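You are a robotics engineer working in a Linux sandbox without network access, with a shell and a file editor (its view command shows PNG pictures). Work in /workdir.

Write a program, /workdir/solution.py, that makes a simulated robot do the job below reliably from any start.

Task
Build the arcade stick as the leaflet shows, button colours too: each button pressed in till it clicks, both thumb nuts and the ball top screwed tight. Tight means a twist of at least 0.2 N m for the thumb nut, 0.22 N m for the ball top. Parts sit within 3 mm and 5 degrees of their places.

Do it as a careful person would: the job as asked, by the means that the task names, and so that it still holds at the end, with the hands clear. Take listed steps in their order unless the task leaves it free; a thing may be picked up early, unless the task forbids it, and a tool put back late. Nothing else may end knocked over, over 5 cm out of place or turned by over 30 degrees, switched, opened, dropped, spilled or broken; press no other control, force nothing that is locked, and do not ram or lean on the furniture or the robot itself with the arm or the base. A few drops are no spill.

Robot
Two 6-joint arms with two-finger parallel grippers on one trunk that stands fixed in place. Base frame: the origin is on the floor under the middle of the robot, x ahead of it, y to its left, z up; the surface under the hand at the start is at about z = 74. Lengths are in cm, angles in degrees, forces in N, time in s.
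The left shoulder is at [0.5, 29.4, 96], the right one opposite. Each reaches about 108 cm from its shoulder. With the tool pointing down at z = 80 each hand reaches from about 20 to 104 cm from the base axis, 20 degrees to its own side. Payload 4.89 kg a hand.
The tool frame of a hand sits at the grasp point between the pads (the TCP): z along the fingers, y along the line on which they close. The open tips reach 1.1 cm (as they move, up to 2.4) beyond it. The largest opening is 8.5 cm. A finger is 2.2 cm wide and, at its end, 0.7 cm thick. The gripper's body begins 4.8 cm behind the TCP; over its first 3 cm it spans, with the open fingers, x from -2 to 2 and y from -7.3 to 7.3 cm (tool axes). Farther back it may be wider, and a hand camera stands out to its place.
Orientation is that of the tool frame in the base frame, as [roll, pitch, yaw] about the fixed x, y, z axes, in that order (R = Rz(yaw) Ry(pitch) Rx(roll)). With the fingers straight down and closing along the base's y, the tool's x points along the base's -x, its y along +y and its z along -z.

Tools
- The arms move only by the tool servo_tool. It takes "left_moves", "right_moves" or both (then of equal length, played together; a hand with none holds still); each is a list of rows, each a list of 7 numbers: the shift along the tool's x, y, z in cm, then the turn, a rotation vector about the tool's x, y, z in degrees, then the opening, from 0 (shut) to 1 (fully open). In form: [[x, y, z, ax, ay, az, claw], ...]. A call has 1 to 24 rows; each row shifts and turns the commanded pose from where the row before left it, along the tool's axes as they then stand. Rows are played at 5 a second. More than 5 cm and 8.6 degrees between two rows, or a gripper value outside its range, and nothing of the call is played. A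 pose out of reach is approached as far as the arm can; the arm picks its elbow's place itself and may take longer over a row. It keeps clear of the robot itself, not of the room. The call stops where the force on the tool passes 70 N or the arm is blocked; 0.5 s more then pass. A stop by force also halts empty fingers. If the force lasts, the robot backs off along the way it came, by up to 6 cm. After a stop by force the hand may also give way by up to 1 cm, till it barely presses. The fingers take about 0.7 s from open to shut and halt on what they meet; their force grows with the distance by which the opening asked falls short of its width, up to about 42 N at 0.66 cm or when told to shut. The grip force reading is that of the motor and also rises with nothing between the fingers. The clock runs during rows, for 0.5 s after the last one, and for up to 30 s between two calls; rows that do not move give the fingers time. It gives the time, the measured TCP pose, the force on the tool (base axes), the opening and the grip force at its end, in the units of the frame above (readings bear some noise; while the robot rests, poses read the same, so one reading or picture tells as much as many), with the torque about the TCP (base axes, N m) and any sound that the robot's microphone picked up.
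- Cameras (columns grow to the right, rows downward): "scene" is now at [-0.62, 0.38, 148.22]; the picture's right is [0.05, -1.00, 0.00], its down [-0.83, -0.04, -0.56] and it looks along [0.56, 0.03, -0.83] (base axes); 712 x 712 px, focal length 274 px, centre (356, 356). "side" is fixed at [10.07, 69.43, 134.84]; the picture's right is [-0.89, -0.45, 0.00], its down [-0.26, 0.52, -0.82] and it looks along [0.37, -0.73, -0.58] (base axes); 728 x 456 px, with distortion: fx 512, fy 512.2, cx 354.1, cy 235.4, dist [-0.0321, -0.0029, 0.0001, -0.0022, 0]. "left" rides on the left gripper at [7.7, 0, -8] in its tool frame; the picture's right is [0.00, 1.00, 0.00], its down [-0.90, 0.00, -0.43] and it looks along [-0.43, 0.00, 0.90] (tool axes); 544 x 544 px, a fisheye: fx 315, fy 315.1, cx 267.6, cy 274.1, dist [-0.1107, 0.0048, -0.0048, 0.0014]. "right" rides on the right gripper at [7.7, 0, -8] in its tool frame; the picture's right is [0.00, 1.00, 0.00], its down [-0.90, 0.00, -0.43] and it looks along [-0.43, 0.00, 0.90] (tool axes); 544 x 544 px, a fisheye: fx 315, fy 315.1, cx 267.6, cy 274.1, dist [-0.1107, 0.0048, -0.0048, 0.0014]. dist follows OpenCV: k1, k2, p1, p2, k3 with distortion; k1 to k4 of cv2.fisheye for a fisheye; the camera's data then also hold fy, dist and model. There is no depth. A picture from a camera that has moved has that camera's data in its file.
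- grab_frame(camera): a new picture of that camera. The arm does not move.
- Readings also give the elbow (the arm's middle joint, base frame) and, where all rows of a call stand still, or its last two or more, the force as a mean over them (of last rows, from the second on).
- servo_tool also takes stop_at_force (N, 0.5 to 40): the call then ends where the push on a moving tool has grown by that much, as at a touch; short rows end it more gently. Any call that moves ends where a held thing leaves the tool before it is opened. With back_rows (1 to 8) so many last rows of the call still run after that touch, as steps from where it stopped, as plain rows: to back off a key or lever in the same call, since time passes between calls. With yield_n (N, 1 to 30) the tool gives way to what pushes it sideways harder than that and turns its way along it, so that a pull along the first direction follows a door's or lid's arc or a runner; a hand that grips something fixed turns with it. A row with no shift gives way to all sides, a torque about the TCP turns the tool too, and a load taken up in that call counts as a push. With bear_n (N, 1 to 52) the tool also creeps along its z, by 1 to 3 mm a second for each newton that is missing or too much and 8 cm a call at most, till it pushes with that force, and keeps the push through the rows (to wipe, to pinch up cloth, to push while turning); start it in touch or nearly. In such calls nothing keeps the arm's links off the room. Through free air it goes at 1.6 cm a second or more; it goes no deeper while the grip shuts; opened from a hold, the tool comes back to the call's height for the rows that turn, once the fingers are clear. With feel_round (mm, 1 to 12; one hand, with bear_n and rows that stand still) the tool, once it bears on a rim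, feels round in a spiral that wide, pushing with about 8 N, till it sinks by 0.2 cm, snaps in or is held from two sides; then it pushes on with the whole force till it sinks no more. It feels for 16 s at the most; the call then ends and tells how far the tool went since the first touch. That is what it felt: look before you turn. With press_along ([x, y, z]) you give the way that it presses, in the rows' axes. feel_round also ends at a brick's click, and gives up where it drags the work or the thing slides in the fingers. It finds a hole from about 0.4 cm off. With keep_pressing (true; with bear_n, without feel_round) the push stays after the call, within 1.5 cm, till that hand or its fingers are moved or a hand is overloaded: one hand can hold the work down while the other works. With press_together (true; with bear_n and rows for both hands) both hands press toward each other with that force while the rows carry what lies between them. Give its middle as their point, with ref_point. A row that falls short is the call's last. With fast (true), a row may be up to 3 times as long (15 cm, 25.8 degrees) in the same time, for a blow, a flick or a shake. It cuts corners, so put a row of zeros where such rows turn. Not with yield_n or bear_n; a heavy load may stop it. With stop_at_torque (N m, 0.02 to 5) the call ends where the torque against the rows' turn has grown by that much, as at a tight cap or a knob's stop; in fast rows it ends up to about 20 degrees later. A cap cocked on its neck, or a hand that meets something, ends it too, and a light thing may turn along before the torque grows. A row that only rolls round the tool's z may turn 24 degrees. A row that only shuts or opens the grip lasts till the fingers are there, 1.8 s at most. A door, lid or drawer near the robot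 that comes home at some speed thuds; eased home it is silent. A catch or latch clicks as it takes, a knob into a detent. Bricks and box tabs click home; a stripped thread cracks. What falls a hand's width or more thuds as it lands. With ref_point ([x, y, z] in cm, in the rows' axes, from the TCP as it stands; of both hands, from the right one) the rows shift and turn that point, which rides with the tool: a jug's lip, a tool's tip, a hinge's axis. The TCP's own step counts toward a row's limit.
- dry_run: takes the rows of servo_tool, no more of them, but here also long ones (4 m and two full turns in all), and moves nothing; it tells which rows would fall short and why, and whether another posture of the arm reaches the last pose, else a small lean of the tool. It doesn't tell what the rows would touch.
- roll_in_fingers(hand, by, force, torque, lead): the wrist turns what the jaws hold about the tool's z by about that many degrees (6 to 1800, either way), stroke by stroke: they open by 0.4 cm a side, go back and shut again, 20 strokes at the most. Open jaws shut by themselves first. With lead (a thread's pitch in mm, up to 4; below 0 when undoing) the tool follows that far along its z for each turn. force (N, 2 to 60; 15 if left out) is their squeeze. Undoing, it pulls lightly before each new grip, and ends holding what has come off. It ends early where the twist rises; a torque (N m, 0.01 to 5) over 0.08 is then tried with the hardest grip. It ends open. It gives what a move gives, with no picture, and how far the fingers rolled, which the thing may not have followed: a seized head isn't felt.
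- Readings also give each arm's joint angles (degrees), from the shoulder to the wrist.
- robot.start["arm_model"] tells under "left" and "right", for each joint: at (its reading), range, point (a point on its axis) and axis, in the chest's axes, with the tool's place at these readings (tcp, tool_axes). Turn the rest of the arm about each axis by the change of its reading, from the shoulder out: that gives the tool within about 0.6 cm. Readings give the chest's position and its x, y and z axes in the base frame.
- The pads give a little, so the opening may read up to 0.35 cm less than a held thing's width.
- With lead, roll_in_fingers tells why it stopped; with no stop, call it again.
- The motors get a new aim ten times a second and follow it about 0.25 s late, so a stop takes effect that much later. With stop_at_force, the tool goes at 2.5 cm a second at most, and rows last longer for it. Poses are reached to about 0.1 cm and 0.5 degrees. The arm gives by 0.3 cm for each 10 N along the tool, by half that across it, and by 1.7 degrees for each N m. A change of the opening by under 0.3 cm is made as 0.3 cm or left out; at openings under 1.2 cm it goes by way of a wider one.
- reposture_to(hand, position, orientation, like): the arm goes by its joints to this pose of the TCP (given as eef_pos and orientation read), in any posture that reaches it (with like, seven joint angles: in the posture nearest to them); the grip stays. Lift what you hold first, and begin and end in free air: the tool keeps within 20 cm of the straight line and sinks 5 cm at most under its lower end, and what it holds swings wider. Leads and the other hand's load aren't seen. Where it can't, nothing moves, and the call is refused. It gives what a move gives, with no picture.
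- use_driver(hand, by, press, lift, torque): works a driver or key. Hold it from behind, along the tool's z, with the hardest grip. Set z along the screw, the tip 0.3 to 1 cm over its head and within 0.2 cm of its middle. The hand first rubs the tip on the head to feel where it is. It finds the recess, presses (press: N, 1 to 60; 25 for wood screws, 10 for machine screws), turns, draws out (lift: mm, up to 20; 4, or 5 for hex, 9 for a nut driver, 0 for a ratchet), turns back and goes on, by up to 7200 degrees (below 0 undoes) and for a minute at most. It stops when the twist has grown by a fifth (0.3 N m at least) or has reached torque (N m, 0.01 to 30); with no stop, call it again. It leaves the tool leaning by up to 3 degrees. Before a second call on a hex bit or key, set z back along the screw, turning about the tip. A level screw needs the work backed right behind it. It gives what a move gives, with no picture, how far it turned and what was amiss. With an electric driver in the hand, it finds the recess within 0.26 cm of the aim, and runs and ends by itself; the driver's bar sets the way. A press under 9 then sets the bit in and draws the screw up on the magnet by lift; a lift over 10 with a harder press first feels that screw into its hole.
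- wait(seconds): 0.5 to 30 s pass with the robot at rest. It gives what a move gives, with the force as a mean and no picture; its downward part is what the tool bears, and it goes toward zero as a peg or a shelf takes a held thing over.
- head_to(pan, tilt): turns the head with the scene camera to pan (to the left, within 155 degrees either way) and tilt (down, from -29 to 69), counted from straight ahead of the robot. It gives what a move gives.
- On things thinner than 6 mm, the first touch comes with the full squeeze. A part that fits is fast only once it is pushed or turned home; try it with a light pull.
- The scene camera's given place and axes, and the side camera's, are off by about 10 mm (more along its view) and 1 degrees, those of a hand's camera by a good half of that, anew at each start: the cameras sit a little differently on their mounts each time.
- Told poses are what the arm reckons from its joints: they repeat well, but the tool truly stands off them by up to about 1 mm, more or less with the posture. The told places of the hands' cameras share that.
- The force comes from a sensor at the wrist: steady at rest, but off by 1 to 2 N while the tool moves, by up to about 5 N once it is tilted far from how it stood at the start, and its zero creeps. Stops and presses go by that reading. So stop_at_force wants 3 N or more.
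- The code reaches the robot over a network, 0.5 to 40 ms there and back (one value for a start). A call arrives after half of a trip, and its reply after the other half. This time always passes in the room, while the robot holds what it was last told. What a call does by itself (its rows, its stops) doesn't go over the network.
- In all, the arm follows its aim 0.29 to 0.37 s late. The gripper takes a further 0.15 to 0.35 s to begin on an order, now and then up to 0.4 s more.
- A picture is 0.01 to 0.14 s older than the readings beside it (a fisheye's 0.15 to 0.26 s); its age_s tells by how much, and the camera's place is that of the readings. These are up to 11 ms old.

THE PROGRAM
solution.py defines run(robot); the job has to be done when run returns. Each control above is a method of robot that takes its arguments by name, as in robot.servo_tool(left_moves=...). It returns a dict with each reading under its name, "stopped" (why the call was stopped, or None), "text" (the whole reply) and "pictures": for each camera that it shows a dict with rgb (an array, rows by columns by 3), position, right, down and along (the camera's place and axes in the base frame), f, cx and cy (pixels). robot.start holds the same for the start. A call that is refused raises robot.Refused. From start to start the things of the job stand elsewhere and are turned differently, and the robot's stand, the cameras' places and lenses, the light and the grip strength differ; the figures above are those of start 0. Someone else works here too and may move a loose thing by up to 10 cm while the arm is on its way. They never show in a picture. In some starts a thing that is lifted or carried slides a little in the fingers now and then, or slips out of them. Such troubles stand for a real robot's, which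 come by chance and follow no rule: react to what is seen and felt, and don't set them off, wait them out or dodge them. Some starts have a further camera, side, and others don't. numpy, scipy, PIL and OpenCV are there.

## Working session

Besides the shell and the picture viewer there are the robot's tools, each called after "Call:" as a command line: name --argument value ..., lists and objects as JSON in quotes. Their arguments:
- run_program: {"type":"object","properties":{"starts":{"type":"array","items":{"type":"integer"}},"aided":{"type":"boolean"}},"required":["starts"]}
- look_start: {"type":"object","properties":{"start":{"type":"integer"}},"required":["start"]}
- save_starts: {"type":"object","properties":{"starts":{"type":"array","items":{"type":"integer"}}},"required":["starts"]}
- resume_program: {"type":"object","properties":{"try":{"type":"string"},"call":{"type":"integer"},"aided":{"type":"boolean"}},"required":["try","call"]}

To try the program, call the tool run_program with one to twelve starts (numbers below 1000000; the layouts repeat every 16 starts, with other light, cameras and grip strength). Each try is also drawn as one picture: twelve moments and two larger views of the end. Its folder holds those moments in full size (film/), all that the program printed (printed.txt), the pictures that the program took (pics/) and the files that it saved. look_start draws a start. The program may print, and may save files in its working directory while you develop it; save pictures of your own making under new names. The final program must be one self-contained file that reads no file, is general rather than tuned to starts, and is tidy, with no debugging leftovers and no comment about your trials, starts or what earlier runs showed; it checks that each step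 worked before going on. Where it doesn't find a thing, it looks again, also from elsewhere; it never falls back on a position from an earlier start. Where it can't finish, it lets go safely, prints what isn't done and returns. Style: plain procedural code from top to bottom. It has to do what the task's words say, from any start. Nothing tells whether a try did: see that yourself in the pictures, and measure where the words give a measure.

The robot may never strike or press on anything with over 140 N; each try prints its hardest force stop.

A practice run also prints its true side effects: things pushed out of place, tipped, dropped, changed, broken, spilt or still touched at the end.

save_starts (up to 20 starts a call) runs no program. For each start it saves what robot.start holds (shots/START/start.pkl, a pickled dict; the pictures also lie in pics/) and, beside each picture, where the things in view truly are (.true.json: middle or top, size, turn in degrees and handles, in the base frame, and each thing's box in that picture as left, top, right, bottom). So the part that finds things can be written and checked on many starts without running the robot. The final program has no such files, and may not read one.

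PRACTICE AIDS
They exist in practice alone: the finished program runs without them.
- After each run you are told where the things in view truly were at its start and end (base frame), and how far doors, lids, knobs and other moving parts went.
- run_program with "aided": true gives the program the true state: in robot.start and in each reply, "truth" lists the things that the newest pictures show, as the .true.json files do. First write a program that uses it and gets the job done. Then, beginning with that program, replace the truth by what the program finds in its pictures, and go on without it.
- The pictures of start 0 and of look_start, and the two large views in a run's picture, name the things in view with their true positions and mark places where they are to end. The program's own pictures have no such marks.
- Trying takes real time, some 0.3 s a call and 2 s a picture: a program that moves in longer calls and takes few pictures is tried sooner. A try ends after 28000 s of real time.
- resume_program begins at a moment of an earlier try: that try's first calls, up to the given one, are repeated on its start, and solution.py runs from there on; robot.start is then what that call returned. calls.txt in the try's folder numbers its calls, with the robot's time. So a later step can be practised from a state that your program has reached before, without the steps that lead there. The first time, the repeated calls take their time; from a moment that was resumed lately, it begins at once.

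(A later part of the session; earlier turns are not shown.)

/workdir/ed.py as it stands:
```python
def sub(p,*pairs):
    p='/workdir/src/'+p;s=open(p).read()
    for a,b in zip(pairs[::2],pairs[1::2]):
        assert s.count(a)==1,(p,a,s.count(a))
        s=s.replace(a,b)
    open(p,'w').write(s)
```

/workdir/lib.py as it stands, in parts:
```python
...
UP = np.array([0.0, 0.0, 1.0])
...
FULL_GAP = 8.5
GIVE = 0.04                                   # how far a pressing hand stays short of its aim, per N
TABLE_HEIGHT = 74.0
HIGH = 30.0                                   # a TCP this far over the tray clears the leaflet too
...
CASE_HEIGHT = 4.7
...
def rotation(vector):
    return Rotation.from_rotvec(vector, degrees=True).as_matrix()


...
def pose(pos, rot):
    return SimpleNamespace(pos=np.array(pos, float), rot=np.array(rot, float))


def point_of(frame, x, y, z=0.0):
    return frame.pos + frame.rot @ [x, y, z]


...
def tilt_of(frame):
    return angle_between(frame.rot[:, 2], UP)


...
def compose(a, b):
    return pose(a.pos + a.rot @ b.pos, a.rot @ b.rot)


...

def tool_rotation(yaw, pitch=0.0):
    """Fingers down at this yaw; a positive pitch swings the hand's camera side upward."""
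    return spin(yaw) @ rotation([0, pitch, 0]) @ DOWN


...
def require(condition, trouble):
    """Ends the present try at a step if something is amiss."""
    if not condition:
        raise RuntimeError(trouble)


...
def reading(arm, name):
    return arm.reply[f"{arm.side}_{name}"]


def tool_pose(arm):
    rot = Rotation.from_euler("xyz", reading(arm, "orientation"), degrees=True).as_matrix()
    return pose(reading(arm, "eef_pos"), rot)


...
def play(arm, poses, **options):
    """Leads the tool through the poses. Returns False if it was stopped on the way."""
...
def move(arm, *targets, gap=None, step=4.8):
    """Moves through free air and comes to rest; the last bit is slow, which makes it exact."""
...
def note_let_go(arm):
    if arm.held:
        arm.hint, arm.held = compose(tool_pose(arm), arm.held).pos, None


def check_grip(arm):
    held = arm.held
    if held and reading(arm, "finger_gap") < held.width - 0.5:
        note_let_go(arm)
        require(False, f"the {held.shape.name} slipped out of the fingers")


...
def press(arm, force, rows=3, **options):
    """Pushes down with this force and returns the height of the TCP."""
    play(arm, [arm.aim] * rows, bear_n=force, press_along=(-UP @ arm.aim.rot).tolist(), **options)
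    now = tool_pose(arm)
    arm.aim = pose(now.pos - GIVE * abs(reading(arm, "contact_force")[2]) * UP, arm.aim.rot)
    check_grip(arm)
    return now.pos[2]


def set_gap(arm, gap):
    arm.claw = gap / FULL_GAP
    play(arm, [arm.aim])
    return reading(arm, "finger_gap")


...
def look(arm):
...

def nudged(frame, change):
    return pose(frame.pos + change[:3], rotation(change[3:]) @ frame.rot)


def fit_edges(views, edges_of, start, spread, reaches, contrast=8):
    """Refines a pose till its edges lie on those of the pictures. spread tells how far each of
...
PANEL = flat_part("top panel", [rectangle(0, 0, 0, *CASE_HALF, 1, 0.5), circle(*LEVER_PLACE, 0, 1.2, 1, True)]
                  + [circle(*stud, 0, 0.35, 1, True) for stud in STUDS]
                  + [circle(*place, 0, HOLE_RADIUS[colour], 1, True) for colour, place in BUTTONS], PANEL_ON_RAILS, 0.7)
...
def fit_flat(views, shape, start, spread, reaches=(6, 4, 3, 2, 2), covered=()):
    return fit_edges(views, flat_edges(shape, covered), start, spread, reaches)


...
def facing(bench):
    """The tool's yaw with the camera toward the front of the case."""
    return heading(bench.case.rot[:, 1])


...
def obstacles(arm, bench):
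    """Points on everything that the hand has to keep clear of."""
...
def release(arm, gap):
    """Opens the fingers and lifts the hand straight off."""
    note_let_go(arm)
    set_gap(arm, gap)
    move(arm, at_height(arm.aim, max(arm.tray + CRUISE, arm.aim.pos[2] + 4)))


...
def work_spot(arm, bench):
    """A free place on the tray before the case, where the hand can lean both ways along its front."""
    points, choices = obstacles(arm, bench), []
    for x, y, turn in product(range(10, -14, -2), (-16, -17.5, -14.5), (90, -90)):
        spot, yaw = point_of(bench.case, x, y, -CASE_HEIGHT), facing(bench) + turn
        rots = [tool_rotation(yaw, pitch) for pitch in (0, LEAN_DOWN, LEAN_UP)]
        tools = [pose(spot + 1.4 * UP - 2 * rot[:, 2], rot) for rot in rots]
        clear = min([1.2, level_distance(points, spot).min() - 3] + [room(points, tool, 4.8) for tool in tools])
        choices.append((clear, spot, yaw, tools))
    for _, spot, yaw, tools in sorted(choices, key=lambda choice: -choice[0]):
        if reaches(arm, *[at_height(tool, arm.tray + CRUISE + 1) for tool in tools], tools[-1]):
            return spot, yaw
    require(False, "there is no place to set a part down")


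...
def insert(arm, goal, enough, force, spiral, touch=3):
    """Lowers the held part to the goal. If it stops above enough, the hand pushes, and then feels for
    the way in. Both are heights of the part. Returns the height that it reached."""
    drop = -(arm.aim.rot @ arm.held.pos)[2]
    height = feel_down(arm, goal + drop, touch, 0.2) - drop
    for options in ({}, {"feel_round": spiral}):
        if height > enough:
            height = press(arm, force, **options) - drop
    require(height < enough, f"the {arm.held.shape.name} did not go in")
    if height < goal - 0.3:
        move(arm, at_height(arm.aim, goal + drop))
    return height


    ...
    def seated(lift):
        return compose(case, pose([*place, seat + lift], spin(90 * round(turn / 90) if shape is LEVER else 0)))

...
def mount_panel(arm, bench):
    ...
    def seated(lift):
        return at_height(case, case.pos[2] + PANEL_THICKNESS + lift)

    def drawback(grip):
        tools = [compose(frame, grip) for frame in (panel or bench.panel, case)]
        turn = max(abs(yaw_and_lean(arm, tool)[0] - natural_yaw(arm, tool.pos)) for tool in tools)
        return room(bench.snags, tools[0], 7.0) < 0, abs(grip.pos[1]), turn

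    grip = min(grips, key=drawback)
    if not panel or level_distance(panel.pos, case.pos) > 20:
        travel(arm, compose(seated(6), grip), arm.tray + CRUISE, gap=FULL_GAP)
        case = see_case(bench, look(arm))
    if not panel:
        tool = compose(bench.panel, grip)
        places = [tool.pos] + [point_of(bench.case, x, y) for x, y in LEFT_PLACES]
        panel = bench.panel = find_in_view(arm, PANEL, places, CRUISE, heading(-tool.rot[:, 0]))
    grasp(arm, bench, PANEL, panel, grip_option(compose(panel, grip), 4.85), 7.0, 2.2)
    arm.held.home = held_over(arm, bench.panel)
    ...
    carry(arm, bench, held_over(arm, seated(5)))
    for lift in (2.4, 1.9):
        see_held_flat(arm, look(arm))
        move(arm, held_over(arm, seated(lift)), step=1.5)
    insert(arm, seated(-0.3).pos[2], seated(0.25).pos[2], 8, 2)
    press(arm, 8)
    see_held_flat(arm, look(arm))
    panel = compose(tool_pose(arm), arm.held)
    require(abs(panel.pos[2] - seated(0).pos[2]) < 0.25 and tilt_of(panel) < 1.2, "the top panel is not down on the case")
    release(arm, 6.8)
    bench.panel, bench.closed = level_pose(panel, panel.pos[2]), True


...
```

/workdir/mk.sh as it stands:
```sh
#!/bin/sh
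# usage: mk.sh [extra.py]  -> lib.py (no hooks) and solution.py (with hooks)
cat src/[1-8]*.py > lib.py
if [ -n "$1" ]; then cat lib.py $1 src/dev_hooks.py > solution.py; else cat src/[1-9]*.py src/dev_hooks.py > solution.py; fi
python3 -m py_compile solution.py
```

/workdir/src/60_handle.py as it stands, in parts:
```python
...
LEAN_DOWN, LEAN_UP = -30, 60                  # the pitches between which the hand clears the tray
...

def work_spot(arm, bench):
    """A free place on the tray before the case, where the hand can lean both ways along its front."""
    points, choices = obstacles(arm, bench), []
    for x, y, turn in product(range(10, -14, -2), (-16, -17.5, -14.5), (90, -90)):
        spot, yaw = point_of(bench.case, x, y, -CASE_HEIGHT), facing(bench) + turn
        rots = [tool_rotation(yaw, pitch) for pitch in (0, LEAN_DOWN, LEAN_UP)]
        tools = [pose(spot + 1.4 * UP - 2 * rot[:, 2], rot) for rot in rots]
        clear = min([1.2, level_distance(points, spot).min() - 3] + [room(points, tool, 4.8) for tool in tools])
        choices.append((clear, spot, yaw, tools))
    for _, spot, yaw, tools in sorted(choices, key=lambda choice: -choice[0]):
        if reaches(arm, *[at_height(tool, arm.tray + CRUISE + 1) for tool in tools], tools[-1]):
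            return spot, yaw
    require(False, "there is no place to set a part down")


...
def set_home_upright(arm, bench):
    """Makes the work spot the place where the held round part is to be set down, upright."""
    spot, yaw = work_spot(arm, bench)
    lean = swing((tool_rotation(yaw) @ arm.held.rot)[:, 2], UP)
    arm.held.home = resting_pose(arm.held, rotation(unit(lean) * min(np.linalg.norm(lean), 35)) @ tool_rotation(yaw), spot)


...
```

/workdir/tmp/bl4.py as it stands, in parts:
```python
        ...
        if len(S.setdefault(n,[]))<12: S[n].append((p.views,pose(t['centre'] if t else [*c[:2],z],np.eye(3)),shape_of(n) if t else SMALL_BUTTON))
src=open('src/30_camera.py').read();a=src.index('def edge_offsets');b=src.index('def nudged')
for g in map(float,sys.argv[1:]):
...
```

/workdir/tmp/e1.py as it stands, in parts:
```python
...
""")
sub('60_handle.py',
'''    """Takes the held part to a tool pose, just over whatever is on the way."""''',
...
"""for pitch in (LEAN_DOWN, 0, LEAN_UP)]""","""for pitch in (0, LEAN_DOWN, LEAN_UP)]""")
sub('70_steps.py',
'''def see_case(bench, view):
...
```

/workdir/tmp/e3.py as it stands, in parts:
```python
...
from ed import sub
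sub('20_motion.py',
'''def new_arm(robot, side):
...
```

```bash
cd /workdir; ls runs/027_start136 runs/027_start136/film; sed -n 818,824p runs/027_start136/calls.txt | cut -c1-400; grep -h "feel_down<put_down<stand_up" runs/0[12]*/log.txt | awk -F'[][]' '{split($4,o,","); split($2,p,","); if (o[2]<-45) printf "%.0f,%.0f,%.1f y%.0f p%.0f\n",p[1],p[2],p[3],o[3],o[2]}' | sort -t y -k2 -n | uniq -c | tr '\n' ';'
```

```text
runs/027_start136:
calls.txt
film
film.png
log.txt
pics
printed.txt
solution.py
states.pk
views.pk

runs/027_start136/film:
00_0s.png
01_35s.png
02_70s.png
03_124s.png
04_174s.png
05_247s.png
06_587s.png
07_814s.png
08_1056s.png
09_1299s.png
10_1519s.png
11_1812s.png
818 1466.2 s servo_tool
819 1467.8 s servo_tool
820 1470.8 s servo_tool
821 1471.9 s servo_tool
822 1473.1 s servo_tool
823 1474.5 s servo_tool
824 1474.5 s dry_run
      1 30,20,77.2 y-92 p-54;      1 28,9,77.5 y-91 p-50;      1 30,20,77.4 y-91 p-56;      1 30,20,77.5 y-91 p-52;      1 34,6,77.1 y-91 p-59;      1 38,8,77.1 y-91 p-58;      1 38,8,77.4 y-91 p-58;      1 39,2,77.2 y-91 p-60;      1 28,4,77.2 y-90 p-60;      1 30,20,77.2 y-90 p-54;      1 30,20,77.3 y-90 p-58;      1 30,20,77.8 y-90 p-52;      1 30,20,77.9 y-90 p-54;      1 30,20,78.0 y-90 p-54;      1 30,20,78.3 y-90 p-52;      1 30,20,78.3 y-90 p-53;      1 30,20,78.4 y-90 p-51;      1 34,6,77.0 y-90 p-60;      1 38,1,77.0 y-90 p-59;      1 38,17,77.3 y-90 p-52;      1 38,17,77.4 y-90 p-50;      1 38,18,77.2 y-90 p-57;      1 38,2,77.0 y-90 p-57;      1 38,2,77.3 y-90 p-50;      1 38,2,77.3 y-90 p-55;      1 38,24,77.5 y-90 p-48;      1 38,5,77.0 y-90 p-52;      1 38,8,77.1 y-90 p-58;      1 38,8,77.1 y-90 p-59;      1 39,1,77.2 y-90 p-57;      1 39,1,77.5 y-90 p-53;      1 39,1,77.6 y-90 p-50;      1 39,14,77.0 y-90 p-48;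      1 38,1,77.1 y-89 p-54;      1 38,2,77.3 y-89 p-55;      1 29,16,78.9 y90 p-60;
```

```bash
cd /workdir; cat > tmp/e2.py <<'E'
from ed import sub
sub('10_base.py',
"GIVE = 0.04                                   # how far a pressing hand stays short of its aim, per N\n",
"GIVE = np.array([0.015, 0.015, 0.04])         # how far the arm gives, per N\nTWIST_GIVE = 1.7                              # and per N m\n")
sub('20_motion.py',
'''    arm.aim = pose(now.pos - GIVE * abs(reading(arm, "contact_force")[2]) * UP, arm.aim.rot)
    check_grip(arm)
    return now.pos[2]
''','''    arm.aim = pose(now.pos - GIVE * np.abs(reading(arm, "contact_force")) * UP, arm.aim.rot)
    check_grip(arm)
    return now.pos[2]


def push(arm, force, low):
    """Presses for as long as the TCP sinks and is above low. Returns its height."""
    height = np.inf
    for _ in range(6):
        before, height = height, press(arm, force)
        if not low < height < before - 0.1:
            break
    return height


def relax(arm):
    """Takes back the load with which the hand bears on something, be it a push or a twist."""
    for _ in range(2):
        now = tool_pose(arm)
        load = np.r_[GIVE * reading(arm, "contact_force"), TWIST_GIVE * np.array(reading(arm, "torque"))]
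        arm.aim = nudged(now, -load)
        play(arm, [now, now])
''')
sub('30_camera.py','''def nudged(frame, change):
    return pose(frame.pos + change[:3], rotation(change[3:]) @ frame.rot)


''','')
sub('10_base.py','''def tool_rotation(''','''def nudged(frame, change):
    return pose(frame.pos + change[:3], rotation(change[3:]) @ frame.rot)


def tool_rotation(''')
sub('60_handle.py',
'''    for options in ({}, {"feel_round": spiral}):
        if height > enough:
            height = press(arm, force, **options) - drop
''','''    if height > enough:
        height = push(arm, force, enough + drop) - drop
    if height > enough:
        press(arm, force, feel_round=spiral)
        relax(arm)
        height = push(arm, force, enough + drop) - drop
''',
'''    """A free place on the tray before the case, where the hand can lean both ways along its front."""
    points, choices = obstacles(arm, bench), []
    for x, y, turn in product(range(10, -14, -2), (-16, -17.5, -14.5), (90, -90)):
        spot, yaw = point_of(bench.case, x, y, -CASE_HEIGHT), facing(bench) + turn
''','''    """A free place on the tray before the case, where the hand can lean both ways along its front, and the
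    hand's yaw there. At the far lean the fingers point toward the arm's own side, which keeps the forearm high."""
    points, yaw, choices = obstacles(arm, bench), facing(bench) + (90 if arm.side == "right" else -90), []
    for x, y in product(range(10, -16, -2), (-16, -17.5, -14.5, -13)):
        spot = point_of(bench.case, x, y, -CASE_HEIGHT)
''',
"choices.append((clear, spot, yaw, tools))","choices.append((clear, spot, tools))",
"for _, spot, yaw, tools in sorted(","for _, spot, tools in sorted(")
sub('70_steps.py',
'''    grip = min(grips, key=drawback)
''','''    def require_down(frame):
        require(abs(frame.pos[2] - seated(0).pos[2]) < 0.25 and tilt_of(frame) < 1.2, "the top panel is not down on the case")

    grip = min(grips, key=drawback)
''',
'''    require(abs(panel.pos[2] - seated(0).pos[2]) < 0.25 and tilt_of(panel) < 1.2, "the top panel is not down on the case")
    release(arm, 6.8)
''','''    require_down(panel)
    note_let_go(arm)
    set_gap(arm, 7.0)
    move(arm, compose(panel, grip))                     # each finger to the middle of its hole
    release(arm, 7.0)
    move(arm, arm.aim, gap=FULL_GAP)
    panel = fit_flat([look(arm)], PANEL, panel, [0.6, 0.6, 0.6, 2, 2, 3])
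    require(panel.support > PANEL.least, "the top panel has come up with the fingers")
    require_down(panel)
''')
E
./py tmp/e2.py; ./mk.sh; python3 undef.py lib.py | grep -v "unused local"; grep -h "work_spot <" runs/0[12]*/log.txt | sed -e 's/  */ /g' | awk -F'float64' '{print substr($2,2,3)}' | sort | uniq -c;  grep -h "work_spot <fetch_flat" runs/0[12]*/log.txt | cut -c1-160
```

```text
unused globals ['BOARD', 'get_bearings', 'mount_button', 'mount_in_case', 'mount_panel', 'mount_sleeve', 'mount_washer', 'new_arm', 'new_bench', 'screw_on', 'take_over']
     11 -89
     22 -90
      1 -91
      1 87.
      6 88.
    102 89.
     28 90.
        = work_spot <fetch_flat (array([38.30031317, 21.99318508, 74.54752115]), np.float64(-89.56666399737269)) 0.8s
        = work_spot <fetch_flat (array([33.49968511, 14.10472008, 74.50542715]), np.float64(90.13367801730654)) 0.7s
        = work_spot <fetch_flat (array([33.38011813, 14.06354333, 74.53922955]), np.float64(89.94767693523796)) 0.5s
        = work_spot <fetch_flat (array([33.38011813, 14.06354333, 74.53922955]), np.float64(89.94767693523796)) 0.9s
        = work_spot <fetch_flat (array([39.88552236, 11.18219838, 74.54782669]), np.float64(89.59979314720199)) 0.6s
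        = work_spot <fetch_flat (array([38.4270963 , 13.97321873, 74.61970981]), np.float64(90.14748861807458)) 0.4s
        = work_spot <fetch_flat (array([28.43591152, 21.94487599, 74.57401002]), np.float64(-89.96978836062965)) 0.9s
        = work_spot <fetch_flat (array([33.52792594, 14.00379661, 74.56453059]), np.float64(90.04081296203645)) 0.7s
        = work_spot <fetch_flat (array([38.32172712, 14.07069476, 74.61106662]), np.float64(90.11623556879313)) 0.6s
        = work_spot <fetch_flat (array([38.40667757, 21.94673497, 74.54934499]), np.float64(-89.95549414991424)) 0.7s
        = work_spot <fetch_flat (array([28.43739908, 21.99578439, 74.57640511]), np.float64(-90.04854249938869)) 1.0s
        = work_spot <fetch_flat (array([28.51832861, 22.16450198, 74.59544708]), np.float64(-89.99785318668037)) 0.8s
        = work_spot <fetch_flat (array([38.36669788, 21.94414009, 74.5696185 ]), np.float64(-89.98584483537253)) 1.1s
        = work_spot <fetch_flat (array([29.81031313, 22.08730851, 74.54673815]), np.float64(-90.17098658767983)) 0.9s
        = work_spot <fetch_flat (array([28.45775067, 21.92068986, 74.55927625]), np.float64(-89.98365340887392)) 0.7s
```

```bash
cd /workdir; cat > tmp/e3.py <<'E'
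from ed import sub
sub('60_handle.py',
'''def work_spot(arm, bench):
    """A free place on the tray before the case, where the hand can lean both ways along its front, and the
    hand's yaw there. At the far lean the fingers point toward the arm's own side, which keeps the forearm high."""
    points, yaw, choices = obstacles(arm, bench), facing(bench) + (90 if arm.side == "right" else -90), []
''','''def work_spot(arm, bench, pitches=(0, LEAN_DOWN, LEAN_UP)):
    """A free place on the tray before the case, where the hand can lean along its front, and the hand's yaw
    there. Leaning far, the right hand then points to its own side; the other way round its forearm hangs low."""
    points, yaw, choices = obstacles(arm, bench), facing(bench) + 90, []
''',
"for pitch in (0, LEAN_DOWN, LEAN_UP)]","for pitch in pitches]",
"""        spot, yaw = work_spot(arm, bench)
        rot = tool_rotation(yaw, tool.end)""","""        spot, yaw = work_spot(arm, bench, [tool.end])
        rot = tool_rotation(yaw, tool.end)""")
E
./py tmp/e3.py; ./mk.sh; sed -n '/^def stand_up/,/^def upright_grip/p' src/60_handle.py | tail -14
```

```text
                options.append(round_grip(part, tool_rotation(yaw, first), depth, lowest, cost, first + side * turn))
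            cost += 1.0 if tilt > 45 else 0.3
            options += [round_grip(part, tool_rotation(yaw, pitch), 0.7, lowest, cost + abs(pitch) / 40, pitch)
                        for pitch in (0, 18, -18)]
    tool, gap = choose_grip(arm, bench, options)
    grasp(arm, bench, part.shape, part, tool, gap, 4.3)
    spot, yaw = work_spot(arm, bench)
    if (tool_rotation(0, tool.end) @ arm.held.rot)[0, 2] > 0.3:     # lay its top toward the camera's side
        yaw -= 180
    arm.held.home = resting_pose(arm.held, tool_rotation(yaw, tool.end), spot)
    put_down(arm, bench)


def upright_grip(part, yaw):
```

Call:
run_program --starts '[130,133,136,140,141,142,143,144,145,146,147,148]' --aided true

```text
start 130: the program ran to its end; ended at 2040 s after 968 calls; force stops 0; side effects: none; picture: runs/028_start130/film.png
truly, at the start (base frame, cm): encoder board middle [43.5, 9.0, 75.2], turned -110.0 degrees; lever unit middle [43.3, 21.3, 78.6], turned 75.0 degrees; top panel middle [51.5, 35.5, 76.6], turned 0.0 degrees; shaft sleeve middle [31.9, -12.0, 74.6], turned -86.0 degrees; dust washer middle [44.2, -21.5, 75.7], turned -90.0 degrees; thumb nut middle [32.9, -6.3, 75.0], turned 36.0 degrees; thumb nut middle [37.0, -1.0, 75.3], turned -90.0 degrees; ball top middle [34.4, -20.1, 76.3], turned -110.0 degrees; blue arcade button middle [45.4, -15.0, 76.0], turned 88.0 degrees; blue arcade button middle [41.9, -31.2, 75.7], turned 172.0 degrees; red arcade button middle [60.9, -11.7, 76.0], turned 163.0 degrees; red arcade button middle [34.7, 6.2, 76.0], turned -167.0 degrees; yellow arcade button middle [68.8, -28.0, 75.6], turned -125.0 degrees; yellow arcade button middle [48.6, -6.8, 76.0], turned -95.0 degrees; green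 arcade button middle [56.6, -18.8, 76.0], turned -15.0 degrees; green arcade button middle [54.0, -12.8, 76.0], turned -117.0 degrees
truly, at the end (base frame, cm): encoder board middle [55.9, 6.0, 76.4], turned -90.0 degrees; lever unit middle [55.5, 17.5, 79.3], turned 91.0 degrees; top panel middle [55.9, 10.0, 79.5], turned -90.0 degrees; shaft sleeve middle [55.4, 17.5, 80.8], turned -138.0 degrees; dust washer middle [55.4, 17.5, 79.8], turned -103.0 degrees; thumb nut middle [62.2, -0.8, 80.4], turned 46.0 degrees; thumb nut middle [49.7, 20.8, 80.4], turned -147.0 degrees; ball top middle [55.5, 17.5, 84.0], turned 149.0 degrees; blue arcade button middle [55.9, 11.8, 79.1], turned 64.0 degrees; blue arcade button middle [52.0, 11.8, 79.1], turned 168.0 degrees; red arcade button middle [57.3, 8.0, 79.1], turned 147.0 degrees; red arcade button middle [53.4, 8.0, 79.1], turned 144.0 degrees; yellow arcade button middle [53.4, 4.2, 79.1], turned 62.0 degrees; yellow arcade button middle [57.3, 4.2, 79.1], turned -147.0 degrees; green arcade button middle [56.5, 0.4, 79.1], turned -28.0 degrees; green arcade button middle [52.6, 0.4, 79.1], turned -136.0 degrees
[#826] ball top: the ball top did not go in
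[#863] ball top: the ball top did not go in
[#900] ball top: the ball top did not go in
[#968] The arcade stick is built.
[#968] cpu 125 s, real 2659 s

start 133: the program ran to its end; ended at 1436 s after 647 calls; force stops 0; side effects: none; picture: runs/028_start133/film.png
truly, at the start (base frame, cm): encoder board middle [48.0, 7.0, 75.2], turned -93.0 degrees; lever unit middle [50.0, 19.5, 78.6], turned -90.0 degrees; top panel middle [61.5, 35.5, 76.6], turned 0.0 degrees; shaft sleeve middle [54.7, 10.4, 76.2], turned 63.0 degrees; dust washer middle [54.2, -21.5, 75.7], turned -90.0 degrees; thumb nut middle [49.1, -1.0, 75.3], turned 57.0 degrees; thumb nut middle [42.6, 4.5, 74.8], turned -88.0 degrees; ball top middle [44.7, -14.8, 76.3], turned 122.0 degrees; blue arcade button middle [66.6, -15.0, 76.0], turned -90.0 degrees; blue arcade button middle [47.7, -25.5, 76.0], turned 140.0 degrees; red arcade button middle [70.1, -5.9, 76.0], turned -178.0 degrees; red arcade button middle [52.1, -14.6, 76.0], turned 103.0 degrees; yellow arcade button middle [82.2, -22.5, 75.4], turned 136.0 degrees; yellow arcade button middle [60.4, -8.5, 76.0], turned -90.0 degrees; green arcade button middle [66.6, -21.5, 76.0], turned -90.0 degrees; green arcade button middle [76.1, -12.0, 76.0], turned 103.0 degrees
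truly, at the end (base frame, cm): encoder board middle [66.0, 6.1, 76.4], turned -90.0 degrees; lever unit middle [65.5, 17.5, 79.3], turned 1.0 degrees; top panel middle [66.0, 10.0, 79.5], turned -90.0 degrees; shaft sleeve middle [65.5, 17.5, 80.8], turned 34.0 degrees; dust washer middle [65.4, 17.5, 79.8], turned -100.0 degrees; thumb nut middle [72.3, -0.8, 80.4], turned 2.0 degrees; thumb nut middle [59.7, 20.8, 80.4], turned -155.0 degrees; ball top middle [65.5, 17.5, 84.0], turned -151.0 degrees; blue arcade button middle [66.0, 11.8, 79.1], turned -99.0 degrees; blue arcade button middle [62.1, 11.8, 79.1], turned 135.0 degrees; red arcade button middle [63.5, 8.0, 79.1], turned 103.0 degrees; red arcade button middle [67.4, 8.0, 79.1], turned 79.0 degrees; yellow arcade button middle [63.4, 4.2, 79.1], turned 81.0 degrees; yellow arcade button middle [67.3, 4.2, 79.1], turned -134.0 degrees; green arcade button middle [62.6, 0.4, 79.1], turned -99.0 degrees; green arcade button middle [66.5, 0.4, 79.1], turned 93.0 degrees
[#647] The arcade stick is built.
[#647] cpu 62 s, real 1913 s

start 136: the program ran to its end; ended at 1706 s after 907 calls; force stops 0; side effects: none; picture: runs/028_start136/film.png
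truly, at the start (base frame, cm): encoder board middle [30.3, 7.1, 75.2], turned 96.0 degrees; lever unit middle [25.6, 22.2, 78.6], turned -33.0 degrees; top panel middle [41.5, 35.5, 76.6], turned 0.0 degrees; shaft sleeve middle [58.2, -0.1, 74.6], turned -100.0 degrees; dust washer middle [34.2, -21.5, 75.7], turned -90.0 degrees; thumb nut middle [40.5, -5.6, 75.3], turned -41.0 degrees; thumb nut middle [29.0, -0.3, 75.3], turned -161.0 degrees; ball top middle [24.7, -12.3, 76.3], turned 135.0 degrees; blue arcade button middle [46.6, -15.0, 76.0], turned -90.0 degrees; blue arcade button middle [23.7, -21.8, 76.0], turned 103.0 degrees; red arcade button middle [40.8, -11.3, 76.0], turned 101.0 degrees; red arcade button middle [40.8, -16.4, 76.0], turned -176.0 degrees; yellow arcade button middle [55.4, -21.6, 76.0], turned 145.0 degrees; yellow arcade button middle [22.5, 7.2, 75.8], turned 95.0 degrees; green arcade button middle [46.6, -21.5, 76.0], turned -90.0 degrees; green arcade button middle [57.5, -15.4, 75.8], turned 165.0 degrees
truly, at the end (base frame, cm): encoder board middle [46.0, 6.0, 76.4], turned -90.0 degrees; lever unit middle [45.4, 17.5, 79.3], turned 1.0 degrees; top panel middle [45.9, 10.0, 79.5], turned -90.0 degrees; shaft sleeve middle [45.5, 17.5, 80.8], turned 60.0 degrees; dust washer middle [45.5, 17.5, 79.8], turned -101.0 degrees; thumb nut middle [39.7, 20.8, 80.4], turned -160.0 degrees; thumb nut middle [52.2, -0.8, 80.4], turned 140.0 degrees; ball top middle [45.4, 17.5, 84.0], turned -119.0 degrees; blue arcade button middle [45.9, 11.8, 79.1], turned -112.0 degrees; blue arcade button middle [42.0, 11.8, 79.1], turned 99.0 degrees; red arcade button middle [47.3, 8.0, 79.1], turned 50.0 degrees; red arcade button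 middle [43.4, 8.0, 79.1], turned 165.0 degrees; yellow arcade button middle [43.4, 4.2, 79.1], turned 135.0 degrees; yellow arcade button middle [47.3, 4.2, 79.1], turned 120.0 degrees; green arcade button middle [42.6, 0.4, 79.1], turned -100.0 degrees; green arcade button middle [46.5, 0.4, 79.1], turned -154.0 degrees
[#750] shaft sleeve: the sleeve would not stand up
[#907] The arcade stick is built.
[#907] cpu 88 s, real 2168 s

start 140: the program ran to its end; ended at 1528 s after 697 calls; force stops 0; side effects: none; picture: runs/028_start140/film.png
truly, at the start (base frame, cm): encoder board middle [40.0, 8.5, 75.2], turned -90.0 degrees; lever unit middle [37.0, 18.3, 78.6], turned -69.0 degrees; top panel middle [51.5, 35.5, 76.6], turned 0.0 degrees; shaft sleeve middle [32.8, 9.4, 75.6], turned 115.0 degrees; dust washer middle [44.2, -21.5, 75.7], turned -90.0 degrees; thumb nut middle [33.0, -7.5, 75.0], turned 164.0 degrees; thumb nut middle [38.8, 1.5, 75.3], turned 175.0 degrees; ball top middle [34.8, -13.1, 76.3], turned -109.0 degrees; blue arcade button middle [56.6, -15.0, 76.0], turned -90.0 degrees; blue arcade button middle [31.2, -20.0, 75.6], turned -96.0 degrees; red arcade button middle [64.3, -6.0, 76.0], turned 156.0 degrees; red arcade button middle [50.4, -15.0, 76.0], turned -90.0 degrees; yellow arcade button middle [72.3, -21.0, 75.4], turned -122.0 degrees; yellow arcade button middle [49.8, -6.6, 76.0], turned -99.0 degrees; green arcade button middle [56.6, -21.5, 76.0], turned -90.0 degrees; green arcade button middle [65.7, -13.0, 76.0], turned 60.0 degrees
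truly, at the end (base frame, cm): encoder board middle [56.0, 6.1, 76.4], turned -90.0 degrees; lever unit middle [55.5, 17.5, 79.3], turned -89.0 degrees; top panel middle [56.0, 10.0, 79.5], turned -90.0 degrees; shaft sleeve middle [55.5, 17.5, 80.8], turned 66.0 degrees; dust washer middle [55.5, 17.5, 79.8], turned -103.0 degrees; thumb nut middle [62.3, -0.8, 80.4], turned 179.0 degrees; thumb nut middle [49.7, 20.8, 80.4], turned 136.0 degrees; ball top middle [55.5, 17.5, 84.0], turned 2.0 degrees; blue arcade button middle [52.1, 11.8, 79.1], turned -99.0 degrees; blue arcade button middle [56.0, 11.8, 79.1], turned -37.0 degrees; red arcade button middle [53.5, 8.0, 79.1], turned -166.0 degrees; red arcade button middle [57.4, 8.0, 79.1], turned -111.0 degrees; yellow arcade button middle [53.4, 4.2, 79.1], turned -131.0 degrees; yellow arcade button middle [57.3, 4.2, 79.1], turned -172.0 degrees; green arcade button middle [56.5, 0.4, 79.1], turned -106.0 degrees; green arcade button middle [52.6, 0.4, 79.1], turned 46.0 degrees
[#697] The arcade stick is built.
[#697] cpu 67 s, real 1884 s

start 141: the program ran to its end; ended at 1579 s after 778 calls; force stops 0; side effects: none; picture: runs/028_start141/film.png
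truly, at the start (base frame, cm): encoder board middle [30.0, 8.5, 75.2], turned -90.0 degrees; lever unit middle [32.9, 17.5, 78.6], turned -173.0 degrees; top panel middle [41.5, 35.5, 76.6], turned 0.0 degrees; shaft sleeve middle [42.5, -4.4, 76.2], turned -175.0 degrees; dust washer middle [34.2, -21.5, 75.7], turned -90.0 degrees; thumb nut middle [35.0, 1.1, 75.3], turned -110.0 degrees; thumb nut middle [39.3, -9.6, 75.3], turned -81.0 degrees; ball top middle [23.7, 6.9, 76.3], turned -14.0 degrees; blue arcade button middle [49.5, -15.4, 76.0], turned -60.0 degrees; blue arcade button middle [26.1, -24.8, 76.0], turned -131.0 degrees; red arcade button middle [52.8, -8.5, 76.0], turned -90.0 degrees; red arcade button middle [25.0, -8.1, 76.0], turned -8.0 degrees; yellow arcade button middle [52.4, -29.4, 76.0], turned 147.0 degrees; yellow arcade button middle [34.4, -5.1, 76.0], turned 176.0 degrees; green arcade button middle [46.6, -21.5, 76.0], turned -90.0 degrees; green arcade button middle [57.7, -16.6, 75.7], turned 1.0 degrees
truly, at the end (base frame, cm): encoder board middle [46.0, 6.1, 76.4], turned -90.0 degrees; lever unit middle [45.5, 17.5, 79.3], turned -89.0 degrees; top panel middle [46.0, 10.0, 79.5], turned -91.0 degrees; shaft sleeve middle [45.4, 17.5, 80.8], turned 100.0 degrees; dust washer middle [45.4, 17.5, 79.8], turned -104.0 degrees; thumb nut middle [52.3, -0.8, 80.4], turned -137.0 degrees; thumb nut middle [39.7, 20.8, 80.4], turned -138.0 degrees; ball top middle [45.5, 17.5, 84.0], turned 31.0 degrees; blue arcade button middle [46.0, 11.8, 79.1], turned -82.0 degrees; blue arcade button middle [42.1, 11.8, 79.1], turned -121.0 degrees; red arcade button middle [43.5, 8.0, 79.1], turned -135.0 degrees; red arcade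 button middle [47.4, 8.0, 79.1], turned -45.0 degrees; yellow arcade button middle [43.4, 4.2, 79.1], turned 106.0 degrees; yellow arcade button middle [47.3, 4.2, 79.1], turned 134.0 degrees; green arcade button middle [46.5, 0.4, 79.1], turned -99.0 degrees; green arcade button middle [42.6, 0.4, 79.1], turned 45.0 degrees
[#45] lever unit: the lever unit slipped out of the fingers
[#410] green button: the fingers did not shut on the button
[#778] The arcade stick is built.
[#778] cpu 74 s, real 2038 s

start 142: the program ran to its end; ended at 1476 s after 666 calls; force stops 0; side effects: none; picture: runs/028_start142/film.png
truly, at the start (base frame, cm): encoder board middle [35.0, 8.5, 75.2], turned -90.0 degrees; lever unit middle [35.0, 19.5, 78.6], turned -90.0 degrees; top panel middle [46.5, 35.5, 76.6], turned 0.0 degrees; shaft sleeve middle [30.2, -14.8, 76.2], turned 129.0 degrees; dust washer middle [39.2, -21.5, 75.7], turned -90.0 degrees; thumb nut middle [39.5, 8.7, 75.3], turned -7.0 degrees; thumb nut middle [28.0, 7.8, 75.1], turned 56.0 degrees; ball top middle [29.5, -1.5, 76.3], turned 68.0 degrees; blue arcade button middle [51.6, -15.0, 76.0], turned -90.0 degrees; blue arcade button middle [30.2, -24.5, 76.0], turned 125.0 degrees; red arcade button middle [57.6, -6.0, 76.0], turned 2.0 degrees; red arcade button middle [57.5, -14.1, 76.0], turned 12.0 degrees; yellow arcade button middle [56.2, -29.3, 76.0], turned -26.0 degrees; yellow arcade button middle [39.4, -2.7, 76.0], turned -34.0 degrees; green arcade button middle [51.6, -21.5, 76.0], turned -90.0 degrees; green arcade button middle [38.2, -8.7, 76.0], turned 85.0 degrees
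truly, at the end (base frame, cm): encoder board middle [51.0, 6.0, 76.4], turned -90.0 degrees; lever unit middle [50.5, 17.5, 79.3], turned -89.0 degrees; top panel middle [51.0, 10.0, 79.5], turned -91.0 degrees; shaft sleeve middle [50.5, 17.5, 80.8], turned 101.0 degrees; dust washer middle [50.5, 17.5, 79.8], turned -102.0 degrees; thumb nut middle [44.7, 20.8, 80.4], turned -46.0 degrees; thumb nut middle [57.2, -0.8, 80.4], turned 66.0 degrees; ball top middle [50.5, 17.5, 84.0], turned 135.0 degrees; blue arcade button middle [47.1, 11.9, 79.1], turned -111.0 degrees; blue arcade button middle [51.0, 11.8, 79.1], turned 98.0 degrees; red arcade button middle [48.5, 8.1, 79.1], turned -82.0 degrees; red arcade button middle [52.4, 8.0, 79.1], turned -10.0 degrees; yellow arcade button middle [48.4, 4.3, 79.1], turned -63.0 degrees; yellow arcade button middle [52.3, 4.2, 79.1], turned -63.0 degrees; green arcade button middle [51.5, 0.4, 79.1], turned -99.0 degrees; green arcade button middle [47.6, 0.5, 79.1], turned 56.0 degrees
[#666] The arcade stick is built.
[#666] cpu 63 s, real 1971 s

start 143: the program ran to its end; ended at 1558 s after 689 calls; force stops 0; side effects: none; picture: runs/028_start143/film.png
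truly, at the start (base frame, cm): encoder board middle [35.5, 5.7, 75.2], turned 109.0 degrees; lever unit middle [35.0, 20.8, 78.6], turned -35.0 degrees; top panel middle [51.5, 35.5, 76.6], turned 0.0 degrees; shaft sleeve middle [45.8, -11.0, 76.2], turned 8.0 degrees; dust washer middle [44.2, -21.5, 75.7], turned -90.0 degrees; thumb nut middle [39.3, -16.8, 75.3], turned 131.0 degrees; thumb nut middle [45.4, 6.8, 75.3], turned -178.0 degrees; ball top middle [44.8, -6.7, 76.3], turned -101.0 degrees; blue arcade button middle [56.6, -15.0, 76.0], turned -90.0 degrees; blue arcade button middle [37.0, -24.7, 76.0], turned 152.0 degrees; red arcade button middle [64.8, -6.7, 76.0], turned 38.0 degrees; red arcade button middle [50.4, -15.0, 76.0], turned -90.0 degrees; yellow arcade button middle [64.1, -28.7, 76.0], turned -98.0 degrees; yellow arcade button middle [50.4, -8.5, 76.0], turned -90.0 degrees; green arcade button middle [56.6, -21.5, 76.0], turned -90.0 degrees; green arcade button middle [62.8, -15.0, 76.0], turned -90.0 degrees
truly, at the end (base frame, cm): encoder board middle [56.0, 6.0, 76.4], turned -90.0 degrees; lever unit middle [55.5, 17.5, 79.3], turned 1.0 degrees; top panel middle [55.9, 10.0, 79.5], turned -90.0 degrees; shaft sleeve middle [55.5, 17.5, 80.8], turned 47.0 degrees; dust washer middle [55.5, 17.5, 79.8], turned -103.0 degrees; thumb nut middle [62.2, -0.8, 80.4], turned 75.0 degrees; thumb nut middle [49.7, 20.8, 80.4], turned 151.0 degrees; ball top middle [55.5, 17.5, 84.0], turned -28.0 degrees; blue arcade button middle [52.1, 11.8, 79.1], turned -99.0 degrees; blue arcade button middle [56.0, 11.8, 79.1], turned 140.0 degrees; red arcade button middle [53.4, 8.0, 79.1], turned 65.0 degrees; red arcade button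 middle [57.3, 8.0, 79.1], turned -99.0 degrees; yellow arcade button middle [53.4, 4.2, 79.1], turned -150.0 degrees; yellow arcade button middle [57.3, 4.2, 79.1], turned -137.0 degrees; green arcade button middle [52.6, 0.4, 79.1], turned -101.0 degrees; green arcade button middle [56.5, 0.4, 79.1], turned -99.0 degrees
[#203] thumb nut: the fingers did not shut on the thumb nut
[#689] The arcade stick is built.
[#689] cpu 73 s, real 1997 s

start 144: the program ran to its end; ended at 1475 s after 632 calls; force stops 0; side effects: none; picture: runs/028_start144/film.png
truly, at the start (base frame, cm): encoder board middle [40.0, 3.5, 75.2], turned -90.0 degrees; lever unit middle [34.6, 13.3, 78.6], turned -5.0 degrees; top panel middle [51.5, 30.5, 76.6], turned 0.0 degrees; shaft sleeve middle [44.1, -3.2, 76.2], turned 37.0 degrees; dust washer middle [44.2, -26.5, 75.7], turned -90.0 degrees; thumb nut middle [43.8, -20.5, 75.3], turned -55.0 degrees; thumb nut middle [36.4, -7.7, 75.3], turned -123.0 degrees; ball top middle [35.3, -17.8, 76.3], turned -64.0 degrees; blue arcade button middle [56.6, -20.0, 76.0], turned -90.0 degrees; blue arcade button middle [47.3, -31.7, 76.0], turned 79.0 degrees; red arcade button middle [62.8, -13.5, 76.0], turned -90.0 degrees; red arcade button middle [50.4, -20.0, 76.0], turned -90.0 degrees; yellow arcade button middle [72.2, -23.4, 75.4], turned -12.0 degrees; yellow arcade button middle [48.1, -12.9, 76.0], turned -173.0 degrees; green arcade button middle [56.6, -26.5, 76.0], turned -90.0 degrees; green arcade button middle [62.8, -20.0, 76.0], turned -90.0 degrees
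truly, at the end (base frame, cm): encoder board middle [56.0, 1.1, 76.4], turned -90.0 degrees; lever unit middle [55.5, 12.5, 79.3], turned 1.0 degrees; top panel middle [56.0, 5.0, 79.5], turned -90.0 degrees; shaft sleeve middle [55.5, 12.5, 80.8], turned 17.0 degrees; dust washer middle [55.5, 12.5, 79.8], turned -90.0 degrees; thumb nut middle [49.7, 15.8, 80.4], turned -122.0 degrees; thumb nut middle [62.3, -5.8, 80.4], turned -178.0 degrees; ball top middle [55.5, 12.5, 84.0], turned 55.0 degrees; blue arcade button middle [52.1, 6.9, 79.1], turned -101.0 degrees; blue arcade button middle [56.0, 6.8, 79.1], turned 171.0 degrees; red arcade button middle [53.5, 3.1, 79.1], turned -46.0 degrees; red arcade button middle [57.4, 3.0, 79.1], turned -103.0 degrees; yellow arcade button middle [53.4, -0.7, 79.1], turned -9.0 degrees; yellow arcade button middle [57.3, -0.8, 79.1], turned 152.0 degrees; green arcade button middle [52.6, -4.5, 79.1], turned -91.0 degrees; green arcade button middle [56.5, -4.6, 79.1], turned -101.0 degrees
[#632] The arcade stick is built.
[#632] cpu 63 s, real 1896 s

start 145: the program ran to its end; ended at 1659 s after 786 calls; force stops 0; side effects: none; picture: runs/028_start145/film.png
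truly, at the start (base frame, cm): encoder board middle [35.0, -1.5, 75.2], turned -90.0 degrees; lever unit middle [37.8, 8.1, 78.6], turned -157.0 degrees; top panel middle [46.5, 25.5, 76.6], turned 0.0 degrees; shaft sleeve middle [39.4, -2.4, 76.2], turned 143.0 degrees; dust washer middle [39.2, -31.5, 75.7], turned -90.0 degrees; thumb nut middle [40.5, -5.9, 75.3], turned 93.0 degrees; thumb nut middle [29.0, -17.1, 75.3], turned 99.0 degrees; ball top middle [38.0, -14.5, 76.3], turned 12.0 degrees; blue arcade button middle [51.6, -25.0, 76.0], turned -90.0 degrees; blue arcade button middle [33.3, -30.0, 76.0], turned -145.0 degrees; red arcade button middle [60.6, -16.9, 76.0], turned -117.0 degrees; red arcade button middle [52.5, -18.6, 76.0], turned -100.0 degrees; yellow arcade button middle [59.1, -38.5, 76.0], turned 44.0 degrees; yellow arcade button middle [43.8, -20.6, 76.0], turned -163.0 degrees; green arcade button middle [51.6, -31.5, 76.0], turned -90.0 degrees; green arcade button middle [57.8, -25.0, 76.0], turned -90.0 degrees
truly, at the end (base frame, cm): encoder board middle [50.9, -3.9, 76.4], turned -90.0 degrees; lever unit middle [50.5, 7.5, 79.3], turned -179.0 degrees; top panel middle [51.0, 0.1, 79.5], turned -90.0 degrees; shaft sleeve middle [50.4, 7.5, 80.8], turned 123.0 degrees; dust washer middle [50.4, 7.6, 79.8], turned -90.0 degrees; thumb nut middle [44.7, 10.9, 80.4], turned 74.0 degrees; thumb nut middle [57.3, -10.8, 80.4], turned 49.0 degrees; ball top middle [50.5, 7.5, 84.0], turned 98.0 degrees; blue arcade button middle [51.0, 1.9, 79.1], turned -100.0 degrees; blue arcade button middle [47.1, 1.9, 79.1], turned -118.0 degrees; red arcade button middle [52.4, -2.0, 79.1], turned -108.0 degrees; red arcade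 button middle [48.5, -1.9, 79.1], turned -139.0 degrees; yellow arcade button middle [48.4, -5.7, 79.1], turned -9.0 degrees; yellow arcade button middle [52.3, -5.8, 79.1], turned -164.0 degrees; green arcade button middle [47.6, -9.5, 79.1], turned -90.0 degrees; green arcade button middle [51.5, -9.5, 79.1], turned -91.0 degrees
[#54] lever unit: the lever unit did not go in
[#786] The arcade stick is built.
[#786] cpu 89 s, real 2199 s

start 146: the program ran to its end; ended at 1777 s after 833 calls; force stops 0; side effects: none; picture: runs/028_start146/film.png
truly, at the start (base frame, cm): encoder board middle [43.5, 9.0, 75.2], turned -110.0 degrees; lever unit middle [43.3, 21.3, 78.6], turned 75.0 degrees; top panel middle [51.5, 35.5, 76.6], turned 0.0 degrees; shaft sleeve middle [31.9, -12.0, 74.6], turned -86.0 degrees; dust washer middle [44.2, -21.5, 75.7], turned -90.0 degrees; thumb nut middle [32.9, -6.3, 75.0], turned 36.0 degrees; thumb nut middle [37.0, -1.0, 75.3], turned -90.0 degrees; ball top middle [34.4, -20.1, 76.3], turned -110.0 degrees; blue arcade button middle [45.4, -15.0, 76.0], turned 88.0 degrees; blue arcade button middle [41.9, -31.2, 75.7], turned 172.0 degrees; red arcade button middle [60.9, -11.7, 76.0], turned 163.0 degrees; red arcade button middle [34.7, 6.2, 76.0], turned -167.0 degrees; yellow arcade button middle [68.8, -28.0, 75.6], turned -125.0 degrees; yellow arcade button middle [48.6, -6.8, 76.0], turned -95.0 degrees; green arcade button middle [56.6, -18.8, 76.0], turned -15.0 degrees; green arcade button middle [54.0, -12.8, 76.0], turned -117.0 degrees
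truly, at the end (base frame, cm): encoder board middle [56.0, 6.0, 76.4], turned -91.0 degrees; lever unit middle [55.5, 17.5, 79.3], turned 91.0 degrees; top panel middle [56.0, 10.0, 79.5], turned -91.0 degrees; shaft sleeve middle [55.6, 17.5, 80.8], turned -147.0 degrees; dust washer middle [55.6, 17.5, 79.8], turned -103.0 degrees; thumb nut middle [62.3, -0.8, 80.4], turned 38.0 degrees; thumb nut middle [49.8, 20.8, 80.4], turned -160.0 degrees; ball top middle [55.5, 17.5, 84.0], turned 147.0 degrees; blue arcade button middle [56.0, 11.8, 79.1], turned 64.0 degrees; blue arcade button middle [52.1, 11.8, 79.1], turned -154.0 degrees; red arcade button middle [57.4, 8.0, 79.1], turned 142.0 degrees; red arcade button middle [53.5, 8.0, 79.1], turned 143.0 degrees; yellow arcade button middle [53.5, 4.2, 79.1], turned 61.0 degrees; yellow arcade button middle [57.4, 4.2, 79.1], turned -147.0 degrees; green arcade button middle [56.5, 0.4, 79.1], turned -27.0 degrees; green arcade button middle [52.6, 0.4, 79.1], turned -136.0 degrees
[#765] ball top: the ball top did not go in
[#833] The arcade stick is built.
[#833] cpu 98 s, real 2347 s

start 147: the program ran to its end; ended at 1462 s after 685 calls; force stops 0; side effects: none; picture: runs/028_start147/film.png
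truly, at the start (base frame, cm): encoder board middle [30.0, 3.5, 75.2], turned -90.0 degrees; lever unit middle [25.9, 14.8, 78.6], turned -172.0 degrees; top panel middle [41.5, 30.5, 76.6], turned 0.0 degrees; shaft sleeve middle [23.7, 1.8, 76.2], turned 135.0 degrees; dust washer middle [34.2, -26.5, 75.7], turned -90.0 degrees; thumb nut middle [29.7, -7.7, 75.3], turned -89.0 degrees; thumb nut middle [34.9, 1.9, 75.3], turned 10.0 degrees; ball top middle [24.6, -13.4, 76.3], turned -144.0 degrees; blue arcade button middle [40.1, -20.1, 76.0], turned -9.0 degrees; blue arcade button middle [28.3, -29.6, 76.0], turned 6.0 degrees; red arcade button middle [52.8, -13.5, 76.0], turned -90.0 degrees; red arcade button middle [24.5, -4.2, 76.0], turned -89.0 degrees; yellow arcade button middle [60.0, -26.7, 75.4], turned 12.0 degrees; yellow arcade button middle [40.4, -13.5, 76.0], turned -90.0 degrees; green arcade button middle [46.9, -23.0, 76.0], turned -130.0 degrees; green arcade button middle [52.8, -20.0, 76.0], turned -90.0 degrees
truly, at the end (base frame, cm): encoder board middle [46.0, 1.1, 76.4], turned -90.0 degrees; lever unit middle [45.5, 12.5, 79.3], turned -179.0 degrees; top panel middle [46.0, 5.0, 79.5], turned -90.0 degrees; shaft sleeve middle [45.4, 12.5, 80.8], turned 85.0 degrees; dust washer middle [45.4, 12.4, 79.8], turned -90.0 degrees; thumb nut middle [39.7, 15.8, 80.4], turned -153.0 degrees; thumb nut middle [52.2, -5.8, 80.4], turned -22.0 degrees; ball top middle [45.5, 12.5, 84.0], turned -64.0 degrees; blue arcade button middle [46.0, 6.8, 79.1], turned -20.0 degrees; blue arcade button middle [42.1, 6.8, 79.1], turned 44.0 degrees; red arcade button middle [43.4, 3.0, 79.1], turned -137.0 degrees; red arcade button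 middle [47.3, 3.0, 79.1], turned -136.0 degrees; yellow arcade button middle [43.4, -0.8, 79.1], turned 9.0 degrees; yellow arcade button middle [47.3, -0.8, 79.1], turned -138.0 degrees; green arcade button middle [42.6, -4.6, 79.1], turned -139.0 degrees; green arcade button middle [46.5, -4.6, 79.1], turned -100.0 degrees
[#685] The arcade stick is built.
[#685] cpu 59 s, real 1877 s

start 148: the program ran to its end; ended at 1490 s after 645 calls; force stops 0; side effects: none; picture: runs/028_start148/film.png
truly, at the start (base frame, cm): encoder board middle [40.0, 3.5, 75.2], turned -90.0 degrees; lever unit middle [43.5, 11.8, 78.6], turned -9.0 degrees; top panel middle [51.5, 30.5, 76.6], turned 0.0 degrees; shaft sleeve middle [35.7, -0.8, 76.2], turned -177.0 degrees; dust washer middle [44.2, -26.5, 75.7], turned -90.0 degrees; thumb nut middle [45.1, -0.3, 75.3], turned -160.0 degrees; thumb nut middle [32.9, -5.5, 75.0], turned -67.0 degrees; ball top middle [34.0, -21.3, 76.3], turned -63.0 degrees; blue arcade button middle [56.6, -20.0, 76.0], turned -90.0 degrees; blue arcade button middle [50.4, -26.5, 76.0], turned -90.0 degrees; red arcade button middle [64.8, -12.0, 76.0], turned 148.0 degrees; red arcade button middle [50.4, -20.0, 76.0], turned -90.0 degrees; yellow arcade button middle [63.7, -32.2, 76.0], turned -14.0 degrees; yellow arcade button middle [50.4, -13.5, 76.0], turned -90.0 degrees; green arcade button middle [56.6, -26.5, 76.0], turned -90.0 degrees; green arcade button middle [34.7, -15.4, 76.0], turned 162.0 degrees
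truly, at the end (base frame, cm): encoder board middle [56.0, 1.1, 76.4], turned -90.0 degrees; lever unit middle [55.5, 12.5, 79.3], turned 0.0 degrees; top panel middle [56.0, 5.1, 79.5], turned -91.0 degrees; shaft sleeve middle [55.5, 12.5, 80.8], turned 142.0 degrees; dust washer middle [55.5, 12.6, 79.8], turned -91.0 degrees; thumb nut middle [49.7, 15.9, 80.4], turned 167.0 degrees; thumb nut middle [62.3, -5.8, 80.4], turned -48.0 degrees; ball top middle [55.5, 12.5, 84.0], turned 16.0 degrees; blue arcade button middle [52.1, 6.9, 79.1], turned -98.0 degrees; blue arcade button middle [56.0, 6.9, 79.1], turned -90.0 degrees; red arcade button middle [57.4, 3.1, 79.1], turned 170.0 degrees; red arcade button middle [53.5, 3.1, 79.1], turned -99.0 degrees; yellow arcade button middle [57.3, -0.7, 79.1], turned -63.0 degrees; yellow arcade button middle [53.4, -0.7, 79.1], turned -136.0 degrees; green arcade button middle [56.5, -4.5, 79.1], turned -99.0 degrees; green arcade button middle [52.6, -4.5, 79.1], turned 140.0 degrees
[#645] The arcade stick is built.
[#645] cpu 57 s, real 1926 s
```

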